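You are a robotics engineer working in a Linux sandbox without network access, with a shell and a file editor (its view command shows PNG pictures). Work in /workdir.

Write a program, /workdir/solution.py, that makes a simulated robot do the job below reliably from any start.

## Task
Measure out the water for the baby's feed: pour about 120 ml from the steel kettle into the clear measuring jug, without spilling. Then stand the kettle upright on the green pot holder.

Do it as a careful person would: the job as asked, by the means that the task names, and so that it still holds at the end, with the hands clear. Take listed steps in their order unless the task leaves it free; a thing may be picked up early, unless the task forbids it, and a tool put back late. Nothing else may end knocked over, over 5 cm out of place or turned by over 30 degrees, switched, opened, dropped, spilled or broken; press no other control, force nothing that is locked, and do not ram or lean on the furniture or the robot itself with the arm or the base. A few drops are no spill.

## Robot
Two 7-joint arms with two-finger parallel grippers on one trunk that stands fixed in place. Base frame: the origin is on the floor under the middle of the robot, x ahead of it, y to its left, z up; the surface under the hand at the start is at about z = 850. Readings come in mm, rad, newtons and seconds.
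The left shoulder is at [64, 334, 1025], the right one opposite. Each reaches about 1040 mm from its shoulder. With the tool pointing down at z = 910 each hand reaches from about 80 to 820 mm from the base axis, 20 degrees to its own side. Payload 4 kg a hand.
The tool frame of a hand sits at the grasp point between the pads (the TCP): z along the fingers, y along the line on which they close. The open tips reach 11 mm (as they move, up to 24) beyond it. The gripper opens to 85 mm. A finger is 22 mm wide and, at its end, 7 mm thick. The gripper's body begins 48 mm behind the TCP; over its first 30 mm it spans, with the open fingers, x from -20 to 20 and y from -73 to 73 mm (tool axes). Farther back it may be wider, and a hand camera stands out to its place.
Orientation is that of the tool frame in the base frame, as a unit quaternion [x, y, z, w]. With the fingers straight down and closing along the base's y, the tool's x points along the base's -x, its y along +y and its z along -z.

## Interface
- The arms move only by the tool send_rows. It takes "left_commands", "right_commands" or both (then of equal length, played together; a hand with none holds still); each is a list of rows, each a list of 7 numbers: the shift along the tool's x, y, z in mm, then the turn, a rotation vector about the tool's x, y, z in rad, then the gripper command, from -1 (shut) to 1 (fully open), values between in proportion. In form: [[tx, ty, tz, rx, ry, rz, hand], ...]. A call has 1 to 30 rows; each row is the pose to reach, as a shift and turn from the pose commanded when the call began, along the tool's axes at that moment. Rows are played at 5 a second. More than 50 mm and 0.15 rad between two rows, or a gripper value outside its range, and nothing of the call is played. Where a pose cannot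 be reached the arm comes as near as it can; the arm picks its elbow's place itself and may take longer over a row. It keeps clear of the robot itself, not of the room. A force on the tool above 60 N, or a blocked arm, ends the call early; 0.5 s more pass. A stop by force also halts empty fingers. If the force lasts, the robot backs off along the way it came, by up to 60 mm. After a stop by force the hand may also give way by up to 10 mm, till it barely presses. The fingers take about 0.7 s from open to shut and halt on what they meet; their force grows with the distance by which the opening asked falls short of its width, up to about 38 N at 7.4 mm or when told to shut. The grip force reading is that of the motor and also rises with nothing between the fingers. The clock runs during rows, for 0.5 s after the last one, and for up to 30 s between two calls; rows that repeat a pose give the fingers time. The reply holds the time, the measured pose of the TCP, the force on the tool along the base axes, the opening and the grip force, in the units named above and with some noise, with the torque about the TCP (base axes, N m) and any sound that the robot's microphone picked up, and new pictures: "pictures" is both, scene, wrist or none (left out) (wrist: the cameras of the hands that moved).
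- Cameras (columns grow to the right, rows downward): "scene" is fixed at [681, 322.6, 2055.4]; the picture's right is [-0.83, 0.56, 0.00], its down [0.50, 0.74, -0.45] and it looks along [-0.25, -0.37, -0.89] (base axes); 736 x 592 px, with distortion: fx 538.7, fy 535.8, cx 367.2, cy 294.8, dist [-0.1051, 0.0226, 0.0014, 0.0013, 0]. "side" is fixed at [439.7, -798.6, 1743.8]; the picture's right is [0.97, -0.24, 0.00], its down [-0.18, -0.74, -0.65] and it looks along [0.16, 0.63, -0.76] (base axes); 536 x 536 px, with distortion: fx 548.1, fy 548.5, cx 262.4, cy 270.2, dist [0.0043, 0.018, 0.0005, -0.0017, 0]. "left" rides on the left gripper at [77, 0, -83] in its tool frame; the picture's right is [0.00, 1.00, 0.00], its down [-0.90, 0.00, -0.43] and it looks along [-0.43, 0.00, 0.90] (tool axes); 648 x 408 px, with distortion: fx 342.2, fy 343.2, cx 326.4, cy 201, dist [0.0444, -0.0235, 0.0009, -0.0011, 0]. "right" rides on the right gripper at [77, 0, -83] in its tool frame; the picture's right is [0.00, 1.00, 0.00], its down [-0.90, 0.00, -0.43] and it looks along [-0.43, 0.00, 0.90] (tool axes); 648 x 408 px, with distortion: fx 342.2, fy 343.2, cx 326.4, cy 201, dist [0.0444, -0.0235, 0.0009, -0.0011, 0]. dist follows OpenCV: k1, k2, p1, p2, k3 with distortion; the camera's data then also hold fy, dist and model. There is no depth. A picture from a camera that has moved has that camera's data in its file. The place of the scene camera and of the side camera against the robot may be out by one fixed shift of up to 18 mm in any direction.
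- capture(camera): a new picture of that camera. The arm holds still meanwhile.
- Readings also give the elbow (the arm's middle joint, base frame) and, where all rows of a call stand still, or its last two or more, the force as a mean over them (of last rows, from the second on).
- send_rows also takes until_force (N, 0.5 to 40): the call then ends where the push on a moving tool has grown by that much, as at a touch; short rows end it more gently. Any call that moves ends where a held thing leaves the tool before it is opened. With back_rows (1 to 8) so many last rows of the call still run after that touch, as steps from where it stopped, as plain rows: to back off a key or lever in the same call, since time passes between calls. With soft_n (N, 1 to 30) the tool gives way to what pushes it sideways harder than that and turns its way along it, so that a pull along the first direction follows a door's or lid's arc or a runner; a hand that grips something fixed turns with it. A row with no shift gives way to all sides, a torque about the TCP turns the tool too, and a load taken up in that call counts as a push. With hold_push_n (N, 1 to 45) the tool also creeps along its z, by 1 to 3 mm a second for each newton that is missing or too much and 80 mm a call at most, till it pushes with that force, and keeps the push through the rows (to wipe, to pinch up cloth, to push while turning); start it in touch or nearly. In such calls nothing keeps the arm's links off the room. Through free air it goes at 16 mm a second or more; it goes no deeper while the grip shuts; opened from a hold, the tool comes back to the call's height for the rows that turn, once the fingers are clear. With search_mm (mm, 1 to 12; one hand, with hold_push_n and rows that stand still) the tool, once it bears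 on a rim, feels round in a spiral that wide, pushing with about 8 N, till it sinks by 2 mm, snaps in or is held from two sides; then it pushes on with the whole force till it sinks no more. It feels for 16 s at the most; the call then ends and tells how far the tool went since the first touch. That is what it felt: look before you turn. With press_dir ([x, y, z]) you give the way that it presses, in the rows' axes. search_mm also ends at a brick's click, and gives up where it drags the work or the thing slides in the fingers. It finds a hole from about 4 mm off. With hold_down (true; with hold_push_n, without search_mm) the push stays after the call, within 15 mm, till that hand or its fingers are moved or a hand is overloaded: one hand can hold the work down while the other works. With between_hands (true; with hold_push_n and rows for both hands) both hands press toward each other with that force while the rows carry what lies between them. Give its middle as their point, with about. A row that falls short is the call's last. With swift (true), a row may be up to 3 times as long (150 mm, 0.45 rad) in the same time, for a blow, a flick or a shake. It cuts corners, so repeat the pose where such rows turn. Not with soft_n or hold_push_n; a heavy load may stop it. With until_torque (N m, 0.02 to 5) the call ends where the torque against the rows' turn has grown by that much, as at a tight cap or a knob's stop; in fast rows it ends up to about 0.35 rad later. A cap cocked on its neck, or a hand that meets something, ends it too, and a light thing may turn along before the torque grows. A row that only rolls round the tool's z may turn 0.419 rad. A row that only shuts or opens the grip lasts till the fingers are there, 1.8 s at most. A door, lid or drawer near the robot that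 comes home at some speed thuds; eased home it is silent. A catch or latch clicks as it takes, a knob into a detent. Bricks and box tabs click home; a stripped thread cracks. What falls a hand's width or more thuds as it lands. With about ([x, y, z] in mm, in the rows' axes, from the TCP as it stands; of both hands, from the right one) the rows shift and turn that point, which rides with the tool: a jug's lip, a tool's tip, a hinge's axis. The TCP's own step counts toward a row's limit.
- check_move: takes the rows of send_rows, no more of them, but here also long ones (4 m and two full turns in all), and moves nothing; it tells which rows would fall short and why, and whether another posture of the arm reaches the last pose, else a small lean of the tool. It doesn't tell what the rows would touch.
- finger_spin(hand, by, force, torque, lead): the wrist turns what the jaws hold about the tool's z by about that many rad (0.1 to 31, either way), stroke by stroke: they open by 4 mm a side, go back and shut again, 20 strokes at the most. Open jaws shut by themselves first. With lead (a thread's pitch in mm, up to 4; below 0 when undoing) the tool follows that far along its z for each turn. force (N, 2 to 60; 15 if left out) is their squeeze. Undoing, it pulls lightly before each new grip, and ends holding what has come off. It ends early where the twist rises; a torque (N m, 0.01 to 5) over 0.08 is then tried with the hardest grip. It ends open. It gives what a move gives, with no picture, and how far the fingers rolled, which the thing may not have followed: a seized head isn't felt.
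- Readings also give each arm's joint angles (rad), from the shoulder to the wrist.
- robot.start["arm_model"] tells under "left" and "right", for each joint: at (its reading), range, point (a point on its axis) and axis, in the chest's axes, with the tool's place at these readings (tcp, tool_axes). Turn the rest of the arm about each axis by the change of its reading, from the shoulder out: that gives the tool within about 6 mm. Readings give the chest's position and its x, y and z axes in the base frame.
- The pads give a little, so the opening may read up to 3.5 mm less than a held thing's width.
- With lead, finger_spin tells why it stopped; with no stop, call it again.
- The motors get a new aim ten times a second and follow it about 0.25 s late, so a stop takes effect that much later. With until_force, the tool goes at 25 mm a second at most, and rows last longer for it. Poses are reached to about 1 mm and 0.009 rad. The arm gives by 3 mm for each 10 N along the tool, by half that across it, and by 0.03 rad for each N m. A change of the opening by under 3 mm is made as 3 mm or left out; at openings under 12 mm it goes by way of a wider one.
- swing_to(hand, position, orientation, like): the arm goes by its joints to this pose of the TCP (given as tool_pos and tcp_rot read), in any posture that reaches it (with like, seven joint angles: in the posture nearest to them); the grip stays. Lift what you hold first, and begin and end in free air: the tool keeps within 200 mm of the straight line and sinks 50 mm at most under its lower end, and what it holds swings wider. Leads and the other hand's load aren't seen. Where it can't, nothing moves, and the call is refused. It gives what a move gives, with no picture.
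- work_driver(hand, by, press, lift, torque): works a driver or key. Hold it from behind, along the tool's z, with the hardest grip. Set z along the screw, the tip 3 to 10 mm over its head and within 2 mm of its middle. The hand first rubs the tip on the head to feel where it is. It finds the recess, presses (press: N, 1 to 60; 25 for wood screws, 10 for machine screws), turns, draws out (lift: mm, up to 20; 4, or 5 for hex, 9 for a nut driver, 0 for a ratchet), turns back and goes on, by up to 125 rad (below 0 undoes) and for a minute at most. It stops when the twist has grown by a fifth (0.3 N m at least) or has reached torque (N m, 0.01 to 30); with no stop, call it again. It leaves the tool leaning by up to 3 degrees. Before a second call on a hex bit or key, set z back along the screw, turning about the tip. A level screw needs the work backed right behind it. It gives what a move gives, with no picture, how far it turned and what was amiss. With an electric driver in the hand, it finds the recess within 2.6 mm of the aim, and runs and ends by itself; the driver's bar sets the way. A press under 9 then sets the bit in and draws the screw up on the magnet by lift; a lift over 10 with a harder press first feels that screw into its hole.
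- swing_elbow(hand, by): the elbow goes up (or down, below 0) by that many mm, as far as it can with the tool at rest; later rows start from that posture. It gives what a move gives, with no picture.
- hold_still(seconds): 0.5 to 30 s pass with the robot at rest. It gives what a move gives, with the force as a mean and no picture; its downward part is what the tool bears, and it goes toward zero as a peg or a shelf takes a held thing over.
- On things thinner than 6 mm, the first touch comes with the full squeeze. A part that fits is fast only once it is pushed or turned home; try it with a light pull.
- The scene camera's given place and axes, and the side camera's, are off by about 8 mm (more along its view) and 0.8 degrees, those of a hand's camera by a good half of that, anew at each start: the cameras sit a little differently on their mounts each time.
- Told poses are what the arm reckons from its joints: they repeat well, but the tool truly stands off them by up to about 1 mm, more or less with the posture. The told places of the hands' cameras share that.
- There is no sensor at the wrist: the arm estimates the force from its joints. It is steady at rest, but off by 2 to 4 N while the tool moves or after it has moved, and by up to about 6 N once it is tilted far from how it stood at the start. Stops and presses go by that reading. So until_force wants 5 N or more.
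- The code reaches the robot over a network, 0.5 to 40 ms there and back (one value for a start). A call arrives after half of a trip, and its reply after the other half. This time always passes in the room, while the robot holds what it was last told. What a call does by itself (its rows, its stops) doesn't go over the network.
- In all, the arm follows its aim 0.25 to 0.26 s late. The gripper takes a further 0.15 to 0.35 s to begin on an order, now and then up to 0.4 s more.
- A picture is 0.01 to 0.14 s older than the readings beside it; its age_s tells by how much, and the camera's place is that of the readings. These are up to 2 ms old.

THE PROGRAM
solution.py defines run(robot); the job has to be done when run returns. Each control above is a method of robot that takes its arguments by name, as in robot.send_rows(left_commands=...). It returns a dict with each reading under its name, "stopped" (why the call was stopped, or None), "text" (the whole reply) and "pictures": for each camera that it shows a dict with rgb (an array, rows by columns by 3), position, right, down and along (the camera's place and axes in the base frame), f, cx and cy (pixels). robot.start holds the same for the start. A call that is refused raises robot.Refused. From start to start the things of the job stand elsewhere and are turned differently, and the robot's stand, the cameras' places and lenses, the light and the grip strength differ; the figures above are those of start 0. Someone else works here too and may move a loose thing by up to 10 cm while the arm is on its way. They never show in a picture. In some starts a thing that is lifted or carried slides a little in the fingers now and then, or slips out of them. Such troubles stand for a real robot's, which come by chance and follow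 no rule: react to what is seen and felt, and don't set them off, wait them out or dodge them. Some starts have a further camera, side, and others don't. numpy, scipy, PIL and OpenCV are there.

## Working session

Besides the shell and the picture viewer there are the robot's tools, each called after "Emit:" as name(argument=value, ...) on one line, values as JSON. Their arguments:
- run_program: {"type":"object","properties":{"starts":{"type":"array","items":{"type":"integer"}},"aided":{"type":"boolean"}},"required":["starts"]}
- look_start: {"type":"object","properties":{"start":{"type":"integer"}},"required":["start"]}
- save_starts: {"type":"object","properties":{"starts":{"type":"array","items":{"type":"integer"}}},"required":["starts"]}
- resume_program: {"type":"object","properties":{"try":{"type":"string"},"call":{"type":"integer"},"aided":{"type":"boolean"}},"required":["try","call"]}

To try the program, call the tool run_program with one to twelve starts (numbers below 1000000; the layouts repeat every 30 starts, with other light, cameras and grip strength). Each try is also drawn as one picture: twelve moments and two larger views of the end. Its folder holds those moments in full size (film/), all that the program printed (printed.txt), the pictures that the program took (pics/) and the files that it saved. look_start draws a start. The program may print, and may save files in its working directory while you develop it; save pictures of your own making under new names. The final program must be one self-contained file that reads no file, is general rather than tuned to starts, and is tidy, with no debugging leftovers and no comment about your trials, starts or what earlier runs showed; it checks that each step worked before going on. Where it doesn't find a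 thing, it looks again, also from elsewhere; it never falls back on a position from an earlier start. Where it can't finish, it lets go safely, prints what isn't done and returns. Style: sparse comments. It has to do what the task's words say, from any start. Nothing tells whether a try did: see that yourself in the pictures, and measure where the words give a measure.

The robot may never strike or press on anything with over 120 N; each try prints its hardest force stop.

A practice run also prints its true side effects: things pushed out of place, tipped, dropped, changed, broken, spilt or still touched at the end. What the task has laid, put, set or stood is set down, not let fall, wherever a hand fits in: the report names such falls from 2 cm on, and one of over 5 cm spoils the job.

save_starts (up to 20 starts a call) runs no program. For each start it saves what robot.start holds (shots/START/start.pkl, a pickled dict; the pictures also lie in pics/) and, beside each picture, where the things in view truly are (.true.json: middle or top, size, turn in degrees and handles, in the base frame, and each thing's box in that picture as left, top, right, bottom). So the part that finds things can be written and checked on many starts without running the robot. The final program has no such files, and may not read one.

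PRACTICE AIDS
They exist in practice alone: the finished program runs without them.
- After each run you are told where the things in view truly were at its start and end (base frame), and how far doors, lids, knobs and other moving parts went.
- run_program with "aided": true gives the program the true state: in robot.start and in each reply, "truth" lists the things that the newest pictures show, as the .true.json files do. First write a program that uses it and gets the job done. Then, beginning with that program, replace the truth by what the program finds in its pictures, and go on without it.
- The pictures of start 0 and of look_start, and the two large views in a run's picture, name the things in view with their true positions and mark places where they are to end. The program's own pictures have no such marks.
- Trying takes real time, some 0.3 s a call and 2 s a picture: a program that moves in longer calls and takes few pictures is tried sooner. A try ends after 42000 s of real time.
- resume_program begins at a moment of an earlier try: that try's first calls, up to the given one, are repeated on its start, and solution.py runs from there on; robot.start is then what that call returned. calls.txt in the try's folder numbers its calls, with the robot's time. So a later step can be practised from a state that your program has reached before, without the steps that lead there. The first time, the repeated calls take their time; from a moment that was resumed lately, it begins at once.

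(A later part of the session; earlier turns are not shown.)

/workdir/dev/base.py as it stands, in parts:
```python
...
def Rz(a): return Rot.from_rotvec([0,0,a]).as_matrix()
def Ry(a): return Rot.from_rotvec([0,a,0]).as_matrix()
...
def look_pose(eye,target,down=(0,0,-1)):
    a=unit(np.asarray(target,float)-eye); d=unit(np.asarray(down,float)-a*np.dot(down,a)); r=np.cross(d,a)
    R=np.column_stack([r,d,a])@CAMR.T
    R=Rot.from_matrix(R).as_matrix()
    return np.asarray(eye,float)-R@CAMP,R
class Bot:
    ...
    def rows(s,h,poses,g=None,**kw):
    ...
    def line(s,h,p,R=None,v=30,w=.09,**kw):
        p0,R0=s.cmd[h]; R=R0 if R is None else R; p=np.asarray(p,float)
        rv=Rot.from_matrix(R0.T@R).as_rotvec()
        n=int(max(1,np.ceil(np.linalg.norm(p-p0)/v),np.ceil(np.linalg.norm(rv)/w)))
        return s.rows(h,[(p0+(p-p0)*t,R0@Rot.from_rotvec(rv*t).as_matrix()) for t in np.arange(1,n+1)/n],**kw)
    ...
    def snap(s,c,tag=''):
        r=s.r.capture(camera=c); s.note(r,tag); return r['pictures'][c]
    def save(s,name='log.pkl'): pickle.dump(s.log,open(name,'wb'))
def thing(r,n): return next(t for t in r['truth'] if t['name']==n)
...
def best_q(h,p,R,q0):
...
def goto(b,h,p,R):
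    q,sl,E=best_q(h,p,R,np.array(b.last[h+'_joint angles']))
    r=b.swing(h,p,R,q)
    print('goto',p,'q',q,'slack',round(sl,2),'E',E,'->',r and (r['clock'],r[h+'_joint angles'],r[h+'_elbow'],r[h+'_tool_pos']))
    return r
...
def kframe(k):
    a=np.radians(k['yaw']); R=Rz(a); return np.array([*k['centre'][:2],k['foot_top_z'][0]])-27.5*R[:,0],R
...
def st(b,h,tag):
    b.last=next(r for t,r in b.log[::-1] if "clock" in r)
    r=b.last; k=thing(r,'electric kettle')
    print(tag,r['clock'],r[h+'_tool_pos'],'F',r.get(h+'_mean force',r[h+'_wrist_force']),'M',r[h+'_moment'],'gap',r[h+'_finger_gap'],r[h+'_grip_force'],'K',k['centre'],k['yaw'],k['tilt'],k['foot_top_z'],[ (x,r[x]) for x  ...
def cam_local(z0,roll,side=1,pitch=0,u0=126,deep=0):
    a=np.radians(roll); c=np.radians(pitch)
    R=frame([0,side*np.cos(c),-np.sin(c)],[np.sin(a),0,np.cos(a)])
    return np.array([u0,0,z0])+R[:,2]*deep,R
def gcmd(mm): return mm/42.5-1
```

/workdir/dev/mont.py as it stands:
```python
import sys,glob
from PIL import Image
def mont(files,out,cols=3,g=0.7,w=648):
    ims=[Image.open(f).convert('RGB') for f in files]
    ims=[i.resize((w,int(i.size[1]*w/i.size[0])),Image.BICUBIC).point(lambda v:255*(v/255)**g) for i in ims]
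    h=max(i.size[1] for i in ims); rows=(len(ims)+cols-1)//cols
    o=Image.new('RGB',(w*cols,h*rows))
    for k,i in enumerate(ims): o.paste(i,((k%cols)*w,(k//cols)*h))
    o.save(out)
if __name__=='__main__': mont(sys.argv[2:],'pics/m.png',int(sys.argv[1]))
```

Emit:
run_program(starts=[1], aided=true)

```text
start 1: the program ran to its end; ended at 145 s after 76 calls; force stops 0; side effects: none; picture: runs/008_start1/film.png
truly, at the start (base frame, mm): electric kettle middle [869.0, -300.0, 946.0], turned -102.0 degrees; measuring jug middle [566.0, -147.0, 922.0], turned -150.0 degrees; pot holder middle [613.0, 480.0, 856.0], turned 128.0 degrees; kitchen scale tare button middle [345.0, -684.0, 869.0], slid to -0.0 (shut 0.0, open 2.0); kitchen scale middle [400.0, -770.0, 859.0], turned 180.0 degrees
truly, at the end (base frame, mm): electric kettle middle [875.0, -304.0, 946.0], turned -103.0 degrees; measuring jug middle [566.0, -147.0, 922.0], turned -150.0 degrees; pot holder middle [613.0, 480.0, 856.0], turned 128.0 degrees; kettle switch middle [857.0, -381.0, 1038.0], turned to 0.0 degrees (shut 0.0, open 12.0); kettle lid middle [881.0, -277.0, 1035.0], turned to -0.0 degrees (shut 0.0, open 80.0); baby bottle hood middle [871.0, 28.0, 884.0], turned -70.0 degrees; teal teat ring middle [871.0, 28.0, 877.0], turned -70.0 degrees; kettle base middle [730.0, -810.0, 860.0], turned -90.0 degrees
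truly, parts that move: kitchen scale tare button slides from 0 (shut) to 2 (open) mm: -0 at the start, -0 to -0 on the way, -0 at the end; kettle switch turns from 0 (shut) to 12 (open) degrees: 0 at the start, 0 to 0 on the way, 0 at the end; kettle lid turns from 0 (shut) to 80 (open) degrees: -0 at the start, -0 to -0 on the way, -0 at the end
[848.5, -399.4, 949.7] F [0.09, -3.8, -6.25] M [0.05, -0.92, 0.7] gap 61.2 0.0 K [871.0, -304.0, 946.0] -102.0 0 [850.0, 1043.0] []
===== 100 40 5
at 95.3 [850.2, -400.3, 950.3] F [0.5, -4.4, -5.23] M [-0.03, -1.01, 0.41] gap 64.4 0.0 K [871.0, -304.0, 946.0] -102.0 0 [850.0, 1043.0] []
shut 97.6 [849.6, -402.5, 947.6] F [0.39, -6.27, -4.93] M [-1.13, -0.66, 0.53] gap 36.0 30.4 K [871.0, -307.0, 948.0] -102.0 2 [847.0, 1050.0] []
up10 100.3 [850.9, -400.1, 956.2] F [0.59, -3.72, -14.45] M [-1.23, -0.66, 0.58] gap 36.0 31.2 K [873.0, -305.0, 957.0] -102.0 2 [856.0, 1058.0] []
up20 103.8 [850.4, -401.2, 969.9] F [1.58, -2.64, -14.91] M [-1.42, -0.52, 0.4] gap 36.0 30.6 K [873.0, -306.0, 974.0] -103.0 4 [869.0, 1079.0] []
up35 106.6 [850.4, -401.1, 985.3] F [1.5, -4.16, -15.28] M [-1.25, -0.7, 0.64] gap 36.0 30.2 K [873.0, -306.0, 989.0] -103.0 4 [884.0, 1094.0] []
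held 110.2 [850.4, -401.1, 985.3] F [1.51, -4.14, -15.27] M [-1.24, -0.63, 0.63] gap 36.0 31.1 K [872.0, -306.0, 989.0] -103.0 4 [884.0, 1094.0] []
down 112.5 [850.3, -400.4, 949.9] F [0.2, -3.2, -14.3] M [-1.13, -0.62, 0.57] gap 36.0 30.6 K [872.0, -305.0, 954.0] -103.0 4 [849.0, 1059.0] []
open 115.4 [850.3, -400.8, 950.0] F [-0.05, -3.77, -6.86] M [-0.29, -0.95, 0.58] gap 64.4 0.1 K [872.0, -304.0, 946.0] -102.0 0 [850.0, 1043.0] []
===== 100 30 20
at 123.5 [851.4, -400.5, 950.4] F [0.68, -2.27, -3.69] M [0.02, -0.69, 0.31] gap 61.5 0.0 K [872.0, -304.0, 946.0] -102.0 0 [850.0, 1043.0] []
shut 126.0 [850.9, -401.8, 948.9] F [-0.03, -2.9, -3.4] M [-0.8, -0.43, 0.14] gap 30.7 31.0 K [872.0, -306.0, 948.0] -103.0 1 [848.0, 1047.0] []
up10 129.7 [851.6, -401.2, 959.8] F [1.04, -3.18, -14.47] M [-1.11, -0.6, 0.33] gap 30.7 31.2 K [874.0, -306.0, 961.0] -103.0 3 [859.0, 1063.0] []
up20 132.3 [851.1, -400.4, 970.0] F [0.85, -3.44, -15.75] M [-1.04, -0.55, 0.46] gap 30.7 30.7 K [873.0, -305.0, 971.0] -103.0 3 [869.0, 1073.0] []
up35 135.2 [851.8, -400.2, 985.2] F [0.64, -2.43, -13.82] M [-1.12, -0.32, 0.32] gap 30.7 30.8 K [874.0, -305.0, 986.0] -103.0 3 [885.0, 1088.0] []
held 138.7 [851.8, -400.2, 985.2] F [0.79, -2.52, -13.79] M [-1.15, -0.34, 0.29] gap 30.7 30.5 K [874.0, -305.0, 986.0] -103.0 3 [885.0, 1088.0] []
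down 141.0 [851.6, -400.6, 950.0] F [1.6, -2.0, -14.4] M [-1.09, -0.53, 0.22] gap 30.7 30.7 K [874.0, -306.0, 951.0] -103.0 3 [849.0, 1053.0] []
open 143.8 [851.1, -400.1, 949.8] F [1.27, -3.18, -5.07] M [0.24, -0.53, 0.42] gap 61.2 0.0 K [875.0, -304.0, 946.0] -103.0 0 [850.0, 1043.0] []
```

```bash
cd /workdir; d=$(ls -d runs/* | tail -1); head -29 $d/printed.txt | cut -c1-200; python3 dev/mont.py 3 $(ls $d/pics/*.png | grep -v 000_ | grep -E "right" | sed -n '1,3p;7,9p')
```

```text
===== 105 0 5
goto [ 780.31 -381.85 1111.1 ] q [-0.19  0.57 -0.31  1.91 -0.38 -0.88  0.4 ] slack 0.62 E [ 283.96 -373.41 1378.39] -> (8.7, [-0.161, 0.574, -0.267, 1.901, -0.37, -0.874, 0.367], [284.0, -372.2, 1379.
at 14.4 [848.2, -396.4, 955.3] F [0.96, -4.07, -5.15] M [-0.09, -1.03, 0.48] gap 52.5 0.1 K [869.0, -300.0, 946.0] -102.0 0 [850.0, 1043.0] []
shut 17.0 [847.9, -396.2, 955.6] F [0.8, -4.36, -5.04] M [0.62, -1.02, 0.72] gap 22.0 30.8 K [869.0, -300.0, 946.0] -102.0 0 [850.0, 1043.0] []
up10 19.6 [848.6, -395.7, 964.3] F [1.19, -0.75, -9.12] M [0.34, -1.07, 0.43] gap 21.2 30.7 K [870.0, -299.0, 951.0] -102.0 2 [850.0, 1052.0] []
up20 22.3 [848.8, -395.8, 973.6] F [0.67, -2.88, -12.52] M [-0.43, -0.9, 0.63] gap 21.2 30.8 K [869.0, -300.0, 955.0] -101.0 5 [850.0, 1061.0] []
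up35 26.4 [848.4, -396.9, 989.6] F [-0.06, -2.85, -14.36] M [-0.95, -0.79, 0.61] gap 22.3 31.2 K [869.0, -303.0, 963.0] -102.0 10 [849.0, 1076.0] []
held 29.9 [848.4, -396.8, 989.7] F [-0.03, -2.93, -14.26] M [-0.94, -0.82, 0.61] gap 22.3 30.7 K [869.0, -303.0, 963.0] -102.0 10 [849.0, 1076.0] []
down 32.3 [849.1, -399.7, 962.0] F [-0.8, -7.4, -4.1] M [0.45, -1.06, 0.52] gap 21.2 30.6 K [870.0, -303.0, 949.0] -101.0 1 [850.0, 1048.0] []
open 34.9 [848.0, -396.8, 955.2] F [0.0, -3.59, -4.97] M [-0.08, -1.05, 0.53] gap 52.5 0.1 K [869.0, -303.0, 946.0] -102.0 0 [850.0, 1043.0] []
===== 105 20 5
at 41.6 [848.7, -399.3, 955.3] F [0.99, -4.11, -6.31] M [-0.16, -1.11, 0.67] gap 58.3 0.0 K [869.0, -303.0, 946.0] -102.0 0 [850.0, 1043.0] []
shut 44.1 [848.6, -399.4, 954.9] F [0.75, -3.83, -5.55] M [-0.73, -0.72, 0.69] gap 26.4 30.9 K [869.0, -303.0, 947.0] -102.0 0 [850.0, 1043.0] []
up10 47.8 [848.5, -399.9, 964.7] F [0.72, -2.71, -14.98] M [-1.15, -0.61, 0.49] gap 27.3 31.0 K [870.0, -304.0, 956.0] -102.0 0 [859.0, 1053.0] []
up20 50.5 [848.5, -399.2, 975.0] F [0.24, -4.4, -15.05] M [-1.04, -0.82, 0.75] gap 27.3 30.8 K [869.0, -303.0, 966.0] -102.0 0 [869.0, 1063.0] []
up35 53.3 [848.4, -399.2, 989.8] F [1.28, -5.03, -15.26] M [-0.88, -0.53, 0.75] gap 27.3 31.6 K [869.0, -303.0, 981.0] -102.0 0 [884.0, 1078.0] []
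held 56.9 [848.4, -399.2, 989.9] F [1.4, -5.12, -15.18] M [-0.89, -0.59, 0.71] gap 27.3 30.7 K [869.0, -303.0, 981.0] -102.0 0 [884.0, 1078.0] []
down 59.2 [848.8, -399.4, 955.8] F [0.2, -4.5, -14.1] M [-1.1, -0.8, 0.74] gap 27.3 30.4 K [869.0, -303.0, 947.0] -102.0 0 [850.0, 1043.0] []
open 62.1 [848.8, -399.4, 955.5] F [0.47, -4.11, -5.78] M [0.03, -0.94, 0.57] gap 58.3 0.0 K [869.0, -303.0, 946.0] -102.0 0 [850.0, 1043.0] []
===== 100 30 5
at 68.3 [848.2, -399.7, 950.1] F [0.37, -3.67, -6.13] M [-0.14, -1.27, 0.57] gap 61.5 0.0 K [869.0, -303.0, 946.0] -102.0 0 [850.0, 1043.0] []
shut 70.9 [848.3, -400.1, 949.5] F [0.02, -4.36, -4.95] M [-0.9, -0.71, 0.49] gap 30.7 30.6 K [869.0, -304.0, 947.0] -102.0 1 [849.0, 1045.0] []
up10 74.5 [848.4, -400.0, 959.5] F [-0.31, -2.75, -15.11] M [-1.16, -0.62, 0.52] gap 30.7 30.4 K [871.0, -304.0, 960.0] -102.0 2 [859.0, 1061.0] []
up20 77.1 [848.2, -399.6, 969.7] F [-0.06, -3.74, -14.09] M [-1.12, -0.59, 0.57] gap 30.7 30.7 K [870.0, -304.0, 970.0] -102.0 2 [869.0, 1071.0] []
up35 80.0 [848.5, -400.2, 984.4] F [0.1, -3.3, -15.41] M [-1.16, -0.68, 0.57] gap 30.7 30.7 K [871.0, -305.0, 985.0] -102.0 2 [884.0, 1086.0] []
held 83.5 [848.5, -400.2, 984.4] F [0.09, -3.3, -15.4] M [-1.18, -0.69, 0.49] gap 30.7 30.6 K [871.0, -305.0, 985.0] -102.0 2 [884.0, 1086.0] []
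down 85.8 [849.0, -399.4, 949.6] F [0.9, -5.7, -14.5] M [-1.02, -0.64, 0.85] gap 30.7 30.9 K [871.0, -304.0, 950.0] -102.0 2 [849.0, 1050.0] []
open 88.5 [848.5, -399.4, 949.7] F [0.09, -3.8, -6.25] M [0.05, -0.92, 0.7] gap 61.2 0.0 K [871.0, -304.0, 946.0] -102.0 0 [850.0, 1043.0] []
===== 100 40 5
```

View /workdir/pics/m.png

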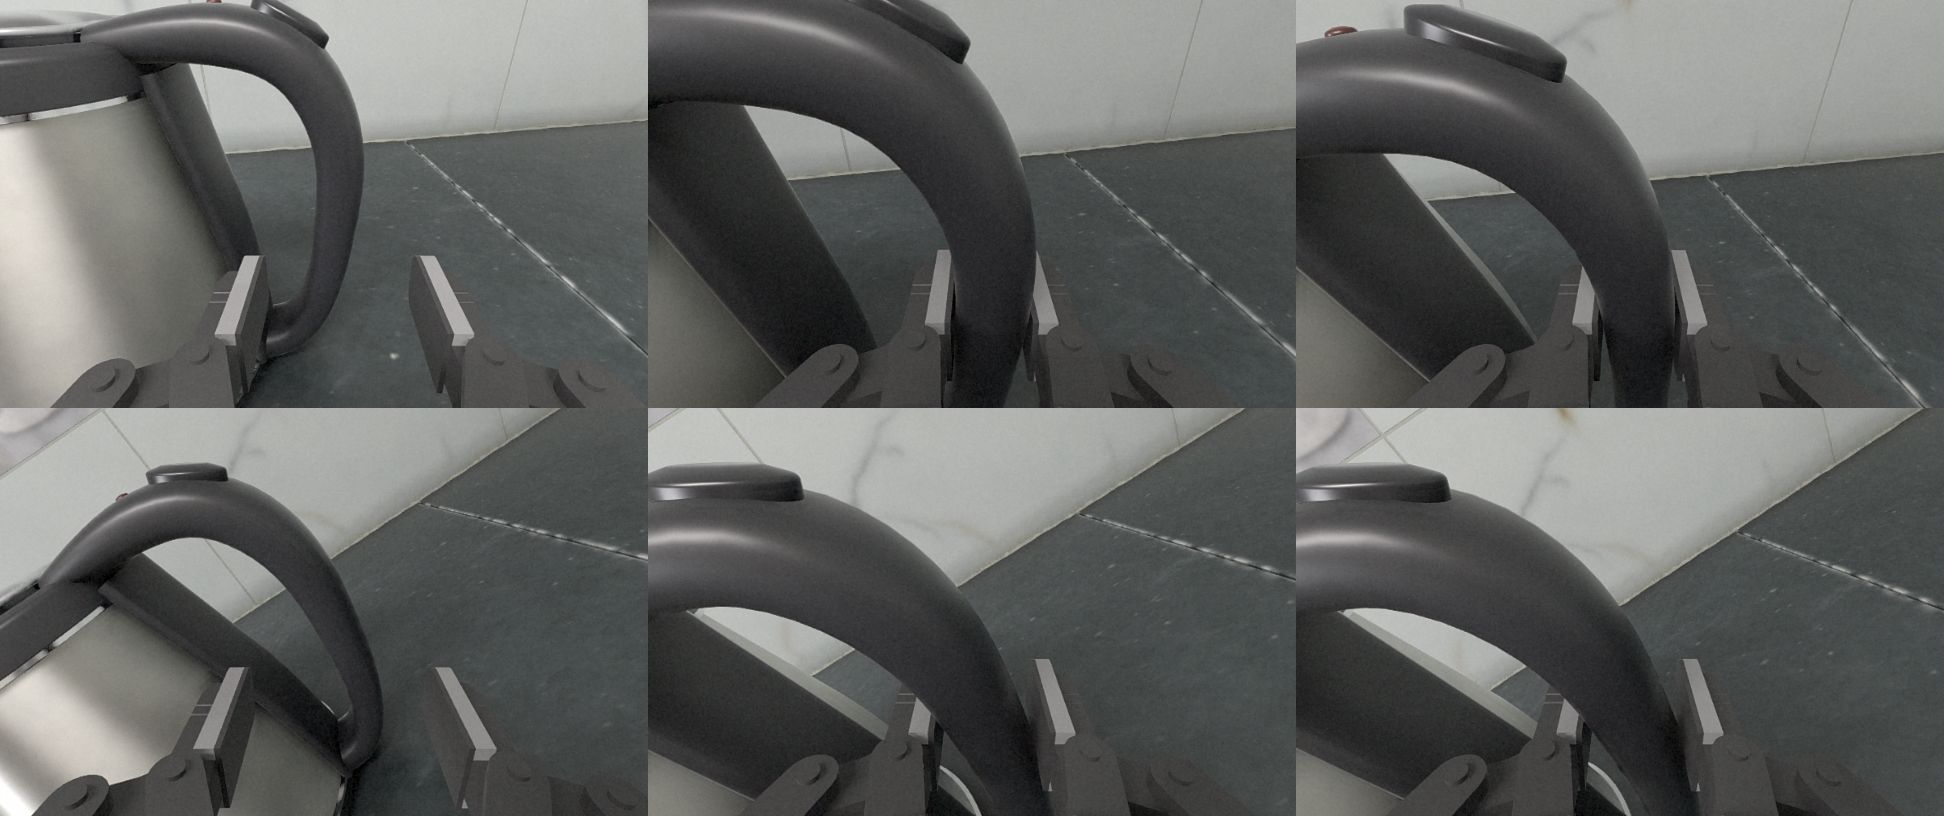

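```bash
cd /workdir; cat >> dev/base.py <<'E'
LIP=np.array([-78,0,178.])
def jframe(j):
    a=np.radians(j['yaw']); R=Rz(a); return np.array([*j['centre'][:2],j['foot_top_z'][0]])-14.5*R[:,0],R
def kpose(lip,yaw,tilt):
    K=Rz(yaw)@Ry(-tilt); return lip-K@LIP,K
E
cat > dev/e1.py <<'E'
def run(robot):
    b=Bot(robot); h='right'
    gp,gR=cam_local(100,22,1,5)
    o,K=kframe(thing(b.last,'electric kettle')); J,_=jframe(thing(b.last,'measuring jug'))
    p=o+K@gp; R=K@gR
    b.g[h]=gcmd(60)
    assert goto(b,h,p-R[:,2]*70+Z*150,R)
    b.line(h,p-R[:,2]*70,R); b.line(h,p,R,v=10); b.rows(h,[(p,R)]*2); st(b,h,'at')
    b.rows(h,[(p,R)]*7,g=-1); b.line(h,p+Z*30,v=6);  b.line(h,p+Z*130,v=15); st(b,h,'up')
    pe,Re=look_pose(J+np.array([-60,200,170]),J+Z*75)
    assert goto(b,'left',pe,Re); b.snap('left','empty')
    yaw=np.radians(-50); u=Rz(yaw)[:,0]
    def tool(t,back=18,up=180):
        o,K=kpose(J+u*back+Z*up,yaw,np.radians(t)); return o+K@gp,K@gR
    b.line(h,*tool(0,110,300),v=15,w=.04); st(b,h,'near')
    b.line(h,*tool(30,40,240),v=10,w=.04); st(b,h,'30')
    b.line(h,*tool(40,18,205),v=10,w=.03); st(b,h,'40'); b.snap('left','40')
    for t in range(44,80,2):
        b.line(h,*tool(t,18,205-(t-40)*1.0),v=10,w=.012); b.rows(h,[b.cmd[h]]*8); st(b,h,f't{t}')
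        print([l for l in b.last['text'].split('\n') if not l.startswith(('left_','right_','chest','clock'))], b.last[h+'_tcp_rot'])
        b.snap('left',f't{t}')
    print(b.last['truth'])
    b.line(h,*tool(40,18,205),v=10,w=.05); st(b,h,'40'); b.snap('left','40')
    b.line(h,*tool(30,40,240),v=10,w=.04); st(b,h,'30')
    b.line(h,*tool(0,110,300),v=15,w=.04); st(b,h,'near')
    b.snap('left','end')
    b.save()
E
cat dev/base.py dev/e1.py > solution.py; python3 - <<'E'
exec(open('/workdir/solution.py').read())
J,_=jframe({'centre':[566,-147],'yaw':-150,'foot_top_z':[850]})
print(best_q('left',*look_pose(J+np.array([-60,200,170]),J+Z*75),np.zeros(7)))
gp,gR=cam_local(100,22,1,5)
yaw=np.radians(-50); u=Rz(yaw)[:,0]
def tool(t,back=18,up=180):
    o,K=kpose(J+u*back+Z*up,yaw,np.radians(t)); return o+K@gp,K@gR
for a in ((0,110,300),(30,40,240),(40,18,205),(78,18,170)): print(tool(*a)[0],best_q('right',*tool(*a),np.array([-.2,.5,-.3,1.9,-.4,-.9,.4])))
E
```

```text
(array([-0.01,  1.02, -0.2 ,  2.  ,  1.2 , -1.38, -0.06]), np.float64(0.528473077139421), array([ 417.9 ,  332.61, 1246.1 ]))
[ 780.39 -380.29 1072.  ] (array([-0.61,  0.84, -0.23,  1.47,  1.47, -1.09, -1.18]), np.float64(0.9557916125907278), array([ 317.57, -508.95, 1305.35]))
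[ 742.9  -335.6  1124.45] (array([-0.6 ,  0.65, -0.28,  1.69,  1.34, -1.02, -0.59]), np.float64(0.8401380663631501), array([ 271.  , -473.61, 1359.36]))
[ 722.81 -311.66 1126.38] (array([-0.59,  0.6 , -0.3 ,  1.8 ,  1.25, -1.01, -0.32]), np.float64(0.7282282422561037), array([ 258.53, -461.5 , 1371.74]))
[ 666.43 -244.48 1203.32] (array([-0.61,  0.36, -0.46,  1.99,  1.07, -0.92,  0.38]), np.float64(0.5361501111099125), array([ 179.87, -414.3 , 1419.26]))
```

Emit:
run_program(starts=[1], aided=true)

```text
start 1: the program ran to its end; ended at 111 s after 72 calls; force stops 0; side effects: jug tipped; jug was pushed out of place; kettle is still touched; jug is still touched; picture: runs/009_start1/film.png
truly, at the start (base frame, mm): electric kettle middle [869.0, -300.0, 946.0], turned -102.0 degrees; measuring jug middle [566.0, -147.0, 922.0], turned -150.0 degrees; pot holder middle [613.0, 480.0, 856.0], turned 128.0 degrees; kitchen scale tare button middle [345.0, -684.0, 869.0], slid to -0.0 (shut 0.0, open 2.0); kitchen scale middle [400.0, -770.0, 859.0], turned 180.0 degrees
truly, at the end (base frame, mm): electric kettle middle [719.0, -302.0, 1065.0], turned -51.0 degrees; measuring jug middle [559.0, -58.0, 913.0], turned 179.0 degrees; pot holder middle [613.0, 480.0, 856.0], turned 128.0 degrees; kettle switch middle [774.0, -365.0, 1153.0], turned to 0.0 degrees (shut 0.0, open 12.0); kettle lid middle [706.0, -282.0, 1154.0], turned to -0.0 degrees (shut 0.0, open 80.0); baby bottle middle [801.0, 73.0, 896.0], turned -115.0 degrees; jar lid middle [782.0, 161.0, 857.0], turned -90.0 degrees; baby bottle hood middle [871.0, 28.0, 884.0], turned -70.0 degrees; teal teat ring middle [871.0, 28.0, 877.0], turned -70.0 degrees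; milk powder jar middle [815.0, 252.0, 897.0], turned -90.0 degrees; measuring scoop middle [836.0, 249.0, 891.0], turned 179.0 degrees
truly, parts that move: kitchen scale tare button slides from 0 (shut) to 2 (open) mm: -0 at the start, -0 to -0 on the way, -0 at the end; kettle switch turns from 0 (shut) to 12 (open) degrees: 0 at the start, 0 to 0 on the way, 0 at the end; kettle lid turns from 0 (shut) to 80 (open) degrees: -0 at the start, -0 to -0 on the way, -0 at the end
, 0.114]
t78 102.4 [666.0, -244.3, 1199.6] F [-3.61, -3.71, -13.15] M [0.26, -0.52, 0.36] gap 20.9 31.2 K [643.0, -210.0, 1110.0] -53.0 62 [966.0, 1254.0] []
["right joints allow a turn about the tool's z of: [6.283, -2.618]"] [0.5, 0.507, 0.691, 0.126]
[{'name': 'electric kettle', 'centre': [643.0, -210.0, 1110.0], 'size': [220.0, 164.0, 193.0], 'yaw': -53.0, 'tilt': 62, 'foot_top_z': [966.0, 1254.0], 'handles': [[666.0, -241.0, 1199.0]]}, {'name': 'measuring jug', 'centre': [559.0, -58.0, 913.0], 'size': [173.0, 120.0, 145.0], 'yaw': 179.0, 'tilt': 86, 'foot_top_z': [809.0, 1018.0], 'handles': [[495.0, -49.0, 962.0]]}, {'name': 'pot holder', 'centre': [613.0, 480.0, 856.0], 'size': [182.0, 201.0, 12.0], 'yaw': 128.0, 'tilt': 0, 'foot_top_z': [850.0, 862.0]}, {'name': 'kettle switch', 'centre': [613.0, -179.0, 1224.0], 'handles': [[616.0, -183.0, 1232.0]], 'moves': 'turns', 'axis': [0.77, 0.64, 0.02], 'pivot': [606.0, -170.0, 1213.0], 'now': -0.0, 'shut_open': [0.0, 12.0]}, {'name': 'kettle lid', 'centre': [585.0, -140.0, 1128.0], 'moves': 'turns', 'axis': [0.77, 0.64, 0.02], 'pivot': [594.0, -154.0, 1162.0], 'now': -0.0, 'shut_open': [0.0, 80.0]}, {'name': 'baby bottle', 'centre': [801.0, 73.0, 896.0], 'size': [53.0, 53.0, 92.0], 'yaw': -115.0, 'tilt': 0, 'foot_top_z': [850.0, 942.0]}, {'name':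 'jar lid', 'centre': [782.0, 161.0, 857.0], 'size': [82.0, 82.0, 14.0], 'yaw': -90.0, 'tilt': 180, 'foot_top_z': [850.0, 863.0]}, {'name': 'baby bottle hood', 'centre': [871.0, 28.0, 884.0], 'size': [52.0, 50.0, 50.0], 'yaw': -70.0, 'tilt': 0, 'foot_top_z': [859.0, 909.0]}, {'name': 'teal teat ring', 'centre': [871.0, 28.0, 877.0], 'size': [46.0, 46.0, 54.0], 'yaw': -70.0, 'tilt': 0, 'foot_top_z': [850.0, 904.0]}, {'name': 'milk powder jar', 'centre': [815.0, 252.0, 897.0], 'size': [91.0, 91.0, 94.0], 'yaw': -90.0, 'tilt': 0, 'foot_top_z': [850.0, 944.0]}, {'name': 'measuring scoop', 'centre': [836.0, 249.0, 891.0], 'size': [79.0, 26.0, 18.0], 'yaw': 179.0, 'tilt': 62, 'foot_top_z': [851.0, 930.0], 'handles': [[840.0, 249.0, 916.0]]}]
40 105.9 [722.5, -311.9, 1125.5] F [-1.7, -3.2, -13.3] M [-0.23, -0.9, 0.35] gap 22.3 31.0 K [673.0, -245.0, 1072.0] -52.0 28 [934.0, 1211.0] []
30 107.7 [742.5, -335.3, 1123.7] F [-1.4, -3.7, -12.7] M [-0.3, -0.81, 0.47] gap 23.5 30.7 K [688.0, -264.0, 1081.0] -51.0 21 [952.0, 1210.0] []
near 111.0 [780.4, -379.2, 1071.4] F [-1.4, -2.1, -12.3] M [-0.57, -1.28, 0.02] gap 26.7 31.0 K [719.0, -302.0, 1065.0] -51.0 3 [963.0, 1167.0] []
```

```bash
cd /workdir; d=$(ls -d runs/* | tail -1); grep -v "joints allow" $d/printed.txt | head -26| cut -c1-230
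```

```text
goto [ 780.31 -381.85 1106.1 ] q [-0.19  0.58 -0.31  1.91 -0.38 -0.9   0.01] slack 0.62 E [ 287.43 -373.38 1376.18] -> (8.5, [-0.159, 0.585, -0.26, 1.906, -0.36, -0.887, -0.024], [287.0, -372.2, 1376.1], [780.8, -381.7, 1106.1])
at 13.1 [848.4, -396.2, 949.5] F [1.01, -4.26, -5.13] M [-0.22, -0.83, 0.59] gap 60.3 0.0 K [869.0, -300.0, 946.0] -102.0 0 [850.0, 1043.0] []
up 19.9 [849.2, -396.9, 1080.1] F [0.4, -4.4, -14.6] M [-0.99, -0.65, 0.63] gap 27.3 31.0 K [871.0, -302.0, 1078.0] -102.0 1 [979.0, 1177.0] []
goto [542.79 -20.52 944.46] q [-0.01  1.02 -0.2   2.    1.2  -1.38 -0.06] slack 0.53 E [ 417.9   332.61 1246.1 ] -> (30.9, [-0.038, 1.028, -0.241, 1.995, 1.21, -1.346, -0.047], [419.0, 349.2, 1243.0], [542.7, -21.0, 944.1])
near 36.3 [781.0, -381.1, 1075.3] F [-1.6, -4.4, -12.3] M [-0.57, -1.03, 0.42] gap 27.5 30.5 K [719.0, -306.0, 1071.0] -49.0 1 [974.0, 1169.0] []
30 40.7 [742.8, -336.4, 1124.5] F [-1.1, -3.2, -12.9] M [-0.23, -0.94, 0.43] gap 27.5 30.6 K [691.0, -271.0, 1073.0] -50.0 30 [935.0, 1211.0] []
40 42.5 [722.9, -311.7, 1126.0] F [-2.9, -4.4, -11.7] M [-0.16, -0.8, 0.33] gap 27.3 30.8 K [677.0, -254.0, 1061.0] -50.0 39 [917.0, 1206.0] []
t44 46.4 [719.3, -307.8, 1136.9] F [-1.75, -3.28, -13.19] M [-0.18, -0.94, 0.21] gap 26.4 30.5 K [676.0, -252.0, 1069.0] -50.0 41 [924.0, 1214.0] []
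t46 49.6 [717.6, -305.4, 1141.4] F [-2.2, -3.86, -13.07] M [-0.14, -0.88, 0.21] gap 26.1 30.8 K [675.0, -250.0, 1072.0] -50.0 42 [927.0, 1218.0] []
t48 52.9 [715.0, -303.1, 1146.0] F [-1.89, -4.51, -13.98] M [-0.11, -0.85, 0.24] gap 25.2 30.8 K [673.0, -248.0, 1076.0] -51.0 43 [931.0, 1222.0] []
t50 56.2 [713.0, -299.9, 1150.2] F [-2.09, -5.09, -13.4] M [-0.14, -0.69, 0.26] gap 24.9 31.0 K [672.0, -246.0, 1079.0] -51.0 44 [934.0, 1225.0] []
t52 59.5 [710.1, -297.0, 1155.5] F [-0.34, -3.94, -13.9] M [-0.15, -0.84, 0.43] gap 24.1 30.7 K [670.0, -244.0, 1083.0] -51.0 44 [938.0, 1229.0] []
t54 62.8 [708.2, -293.9, 1159.7] F [-0.75, -3.82, -12.78] M [-0.12, -0.64, 0.53] gap 23.5 30.9 K [668.0, -242.0, 1086.0] -51.0 45 [940.0, 1232.0] []
t56 66.1 [705.2, -290.8, 1164.7] F [-2.12, -4.11, -12.32] M [-0.14, -0.77, 0.43] gap 23.2 31.1 K [666.0, -240.0, 1090.0] -51.0 46 [944.0, 1236.0] []
t58 69.4 [702.1, -287.2, 1168.3] F [-1.53, -3.75, -14.26] M [-0.01, -1.07, 0.42] gap 22.9 31.0 K [663.0, -237.0, 1093.0] -50.0 47 [947.0, 1239.0] []
t60 72.7 [698.8, -283.5, 1172.4] F [-0.99, -3.36, -12.5] M [-0.11, -0.72, 0.39] gap 22.9 31.2 K [661.0, -236.0, 1095.0] -50.0 49 [948.0, 1241.0] []
t62 76.0 [695.7, -279.8, 1176.2] F [-1.41, -2.93, -13.87] M [0.08, -0.7, 0.37] gap 22.9 31.2 K [660.0, -234.0, 1097.0] -50.0 50 [951.0, 1243.0] []
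t64 79.2 [692.9, -275.5, 1180.1] F [-1.83, -3.53, -13.21] M [0.0, -0.81, 0.16] gap 22.3 30.2 K [658.0, -231.0, 1099.0] -50.0 52 [953.0, 1246.0] []
t66 82.6 [689.3, -272.3, 1183.4] F [-0.92, -3.17, -12.92] M [-0.08, -0.7, 0.24] gap 22.0 30.9 K [656.0, -229.0, 1101.0] -50.0 53 [956.0, 1247.0] []
t68 85.9 [685.6, -267.2, 1186.7] F [-2.49, -4.0, -14.04] M [0.11, -0.8, 0.19] gap 22.0 30.9 K [654.0, -226.0, 1103.0] -50.0 55 [957.0, 1249.0] []
t70 89.2 [682.1, -263.0, 1189.7] F [-1.77, -3.79, -12.52] M [-0.02, -0.42, 0.39] gap 21.5 30.3 K [653.0, -222.0, 1105.0] -52.0 56 [959.0, 1251.0] []
t72 92.5 [678.4, -258.1, 1192.9] F [-1.15, -5.23, -12.85] M [0.09, -0.43, 0.42] gap 21.5 30.6 K [650.0, -219.0, 1107.0] -51.0 57 [962.0, 1252.0] []
t74 95.8 [674.4, -254.2, 1194.8] F [-2.95, -3.78, -12.98] M [0.06, -0.63, 0.09] gap 21.2 31.2 K [647.0, -216.0, 1108.0] -52.0 58 [963.0, 1254.0] []
t76 99.1 [670.5, -248.7, 1197.5] F [-2.05, -4.59, -12.36] M [0.09, -0.65, 0.36] gap 21.2 30.7 K [645.0, -213.0, 1109.0] -52.0 60 [965.0, 1254.0] []
t78 102.4 [666.0, -244.3, 1199.6] F [-3.61, -3.71, -13.15] M [0.26, -0.52, 0.36] gap 20.9 31.2 K [643.0, -210.0, 1110.0] -53.0 62 [966.0, 1254.0] []
[{'name': 'electric kettle', 'centre': [643.0, -210.0, 1110.0], 'size': [220.0, 164.0, 193.0], 'yaw': -53.0, 'tilt': 62, 'foot_top_z': [966.0, 1254.0], 'handles': [[666.0, -241.0, 1199.0]]}, {'name': 'measuring jug', 'centre': [55
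```

View /workdir/runs/009_start1/film.png

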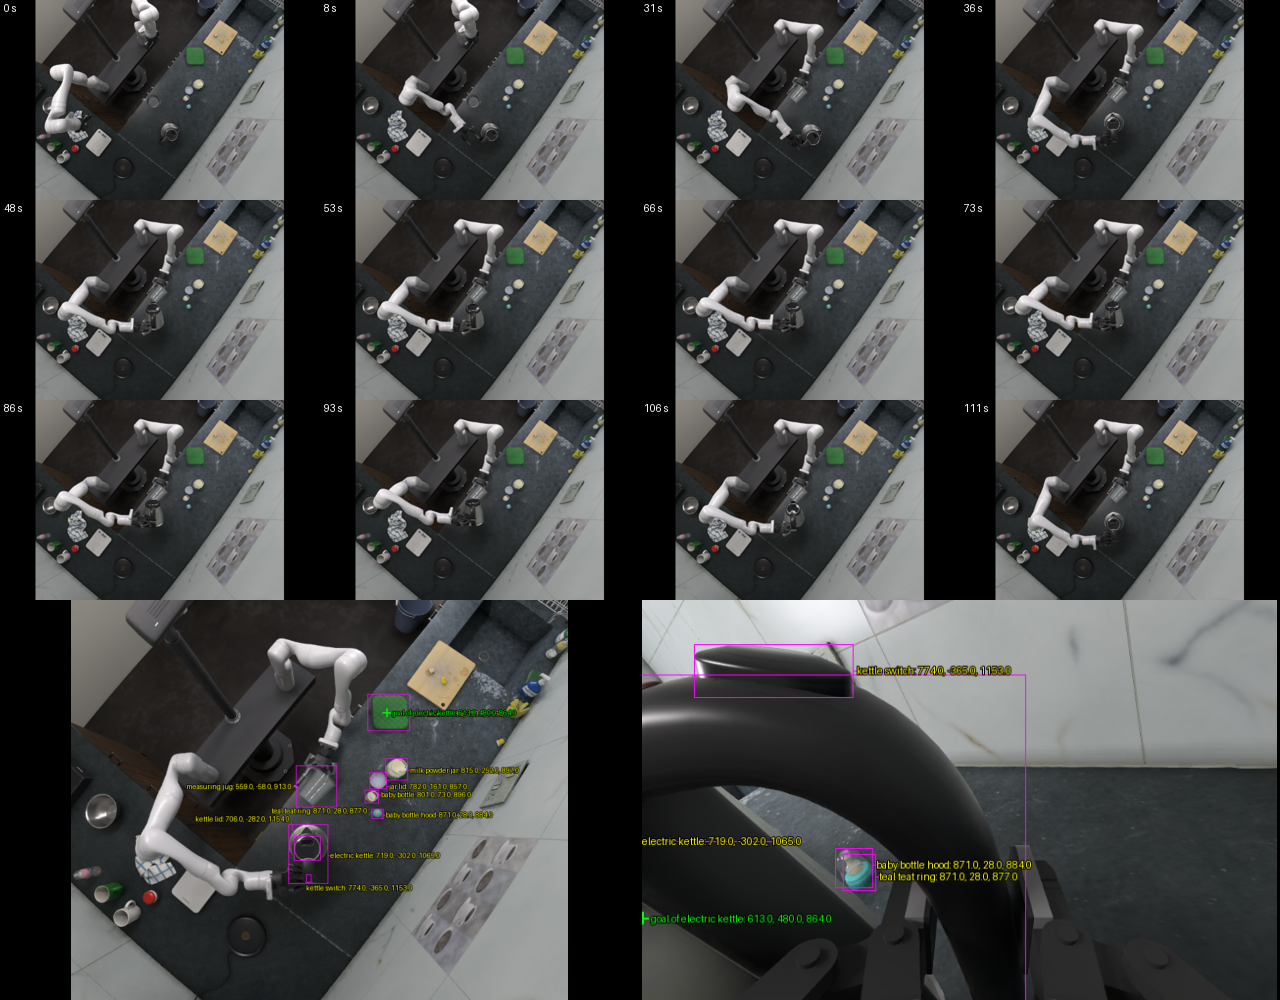

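```bash
cd /workdir; cat > dev/e1.py <<'E'
def run(robot):
    b=Bot(robot); h='right'
    gp,gR=cam_local(100,22,1,5)
    o,K=kframe(thing(b.last,'electric kettle')); J,_=jframe(thing(b.last,'measuring jug'))
    p=o+K@gp; R=K@gR
    b.g[h]=gcmd(60)
    assert goto(b,h,p-R[:,2]*70+Z*150,R)
    b.line(h,p-R[:,2]*70,R); b.line(h,p,R,v=10); b.rows(h,[(p,R)]*2); st(b,h,'at')
    b.rows(h,[(p,R)]*7,g=-1); b.line(h,p+Z*30,v=6);  b.line(h,p+Z*130,v=15); st(b,h,'up')
    pe,Re=look_pose(J+np.array([-80,240,180]),J+Z*110)
    assert goto(b,'left',pe+Z*200,Re); b.line('left',pe); b.snap('left','empty')
    yaw=np.radians(-50); u=Rz(yaw)[:,0]
    def tool(t,back=18,up=180,rel=0):
        o,K=kpose(J+u*back+Z*up,yaw,np.radians(t)); return o+K@gp,K@Ry(-np.radians(rel))@gR
    b.line(h,*tool(0,110,300),v=15,w=.04); st(b,h,'near')
    b.line(h,*tool(30,40,240),v=10,w=.04); st(b,h,'30')
    b.line(h,*tool(40,18,205),v=10,w=.03); st(b,h,'40'); b.snap('left','40')
    b.line(h,*tool(60,18,180,15),v=10,w=.02); st(b,h,'60'); b.snap('left','60')
    for t in range(62,92,2):
        b.line(h,*tool(t,18,180-(t-60)*.3,17),v=10,w=.012); b.rows(h,[b.cmd[h]]*8); st(b,h,f't{t}')
        print([l for l in b.last['text'].split('\n') if not l.startswith(('left_','right','chest','clock'))])
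        b.snap('left',f't{t}')
    b.line(h,*tool(60,18,180,15),v=10,w=.05); st(b,h,'60'); b.snap('left','60')
    b.line(h,*tool(40,18,205,10),v=10,w=.05); st(b,h,'40'); b.snap('left','40')
    b.line(h,*tool(30,40,240,8),v=10,w=.04); st(b,h,'30')
    b.line(h,*tool(0,110,300),v=15,w=.04); st(b,h,'near')
    b.snap('left','end')
    b.save()
E
cat dev/base.py dev/e1.py > solution.py
```

```text
(no output)
```

Emit:
run_program(starts=[1], aided=true)

```text
start 1: the program crashed; ended at 20 s after 8 calls; force stops 0; side effects: kettle is still touched; picture: runs/010_start1/film.png
truly, at the start (base frame, mm): electric kettle middle [869.0, -300.0, 946.0], turned -102.0 degrees; measuring jug middle [566.0, -147.0, 922.0], turned -150.0 degrees; pot holder middle [613.0, 480.0, 856.0], turned 128.0 degrees; kitchen scale tare button middle [345.0, -684.0, 869.0], slid to -0.0 (shut 0.0, open 2.0); kitchen scale middle [400.0, -770.0, 859.0], turned 180.0 degrees
truly, at the end (base frame, mm): electric kettle middle [870.0, -301.0, 1077.0], turned -102.0 degrees; measuring jug middle [566.0, -147.0, 922.0], turned -150.0 degrees; pot holder middle [613.0, 480.0, 856.0], turned 128.0 degrees; kettle switch middle [854.0, -380.0, 1168.0], turned to 0.0 degrees (shut 0.0, open 12.0); kettle lid middle [877.0, -275.0, 1165.0], turned to -0.0 degrees (shut 0.0, open 80.0)
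truly, parts that move: kitchen scale tare button slides from 0 (shut) to 2 (open) mm: -0 at the start, -0 to -0 on the way, -0 at the end; kettle switch turns from 0 (shut) to 12 (open) degrees: 0 at the start, 0 to 0 on the way, 0 at the end; kettle lid turns from 0 (shut) to 80 (open) degrees: -0 at the start, -0 to -0 on the way, -0 at the end
goto [ 780.31 -381.85 1106.1 ] q [-0.19  0.58 -0.31  1.91 -0.38 -0.9   0.01] slack 0.62 E [ 287.43 -373.38 1376.18] -> (8.5, [-0.169, 0.586, -0.278, 1.906, -0.363, -0.89, -0.019], [287.0, -375.2, 1376.1], [780.3, -381.6, 1106.1])
at 13.1 [848.7, -396.5, 950.2] F [1.17, -4.95, -5.4] M [-0.19, -0.82, 0.7] gap 60.0 0.0 K [869.0, -300.0, 946.0] -102.0 0 [850.0, 1043.0] []
up 20.0 [848.8, -396.2, 1080.3] F [1.0, -4.4, -14.4] M [-1.09, -0.66, 0.63] gap 27.3 31.0 K [870.0, -301.0, 1077.0] -102.0 1 [979.0, 1175.0] []
REFUSED it found no way there; nothing moved
goto [ 528.63   10.02 1168.58] q [ 0.2   0.54  0.16  2.08 -2.03  1.6   2.62] slack 0.43 E [ 272.61  286.07 1385.27] -> None
Traceback (most recent call last):
  File "solution.py", line 149, in run
    assert goto(b,'left',pe+Z*200,Re); b.line('left',pe); b.snap('left','empty')
           ~~~~^^^^^^^^^^^^^^^^^^^^^^
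AssertionError
```

```bash
cd /workdir; d=$(ls -d runs/* | tail -1); grep -v "^\[\]" $d/printed.txt | head -20| cut -c1-230; python3 dev/mont.py 3 $(ls $d/pics/*.png | grep -v 000_ | grep -E "left" | sed -n '1p;3p;6p;8p;10p;12p;14p;17p;21p')
```

```text
goto [ 780.31 -381.85 1106.1 ] q [-0.19  0.58 -0.31  1.91 -0.38 -0.9   0.01] slack 0.62 E [ 287.43 -373.38 1376.18] -> (8.5, [-0.169, 0.586, -0.278, 1.906, -0.363, -0.89, -0.019], [287.0, -375.2, 1376.1], [780.3, -381.6, 1106.1])
at 13.1 [848.7, -396.5, 950.2] F [1.17, -4.95, -5.4] M [-0.19, -0.82, 0.7] gap 60.0 0.0 K [869.0, -300.0, 946.0] -102.0 0 [850.0, 1043.0] []
up 20.0 [848.8, -396.2, 1080.3] F [1.0, -4.4, -14.4] M [-1.09, -0.66, 0.63] gap 27.3 31.0 K [870.0, -301.0, 1077.0] -102.0 1 [979.0, 1175.0] []
REFUSED it found no way there; nothing moved
goto [ 528.63   10.02 1168.58] q [ 0.2   0.54  0.16  2.08 -2.03  1.6   2.62] slack 0.43 E [ 272.61  286.07 1385.27] -> None
Traceback (most recent call last):
  File "solution.py", line 149, in run
    assert goto(b,'left',pe+Z*200,Re); b.line('left',pe); b.snap('left','empty')
           ~~~~^^^^^^^^^^^^^^^^^^^^^^
AssertionErrorTraceback (most recent call last):
  File "/workdir/dev/mont.py", line 10, in <module>
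    if __name__=='__main__': mont(sys.argv[2:],'pics/m.png',int(sys.argv[1]))
                             ~~~~^^^^^^^^^^^^^^^^^^^^^^^^^^^^^^^^^^^^^^^^^^^^
  File "/workdir/dev/mont.py", line 6, in mont
    h=max(i.size[1] for i in ims); rows=(len(ims)+cols-1)//cols
ValueError: max() iterable argument is empty
```

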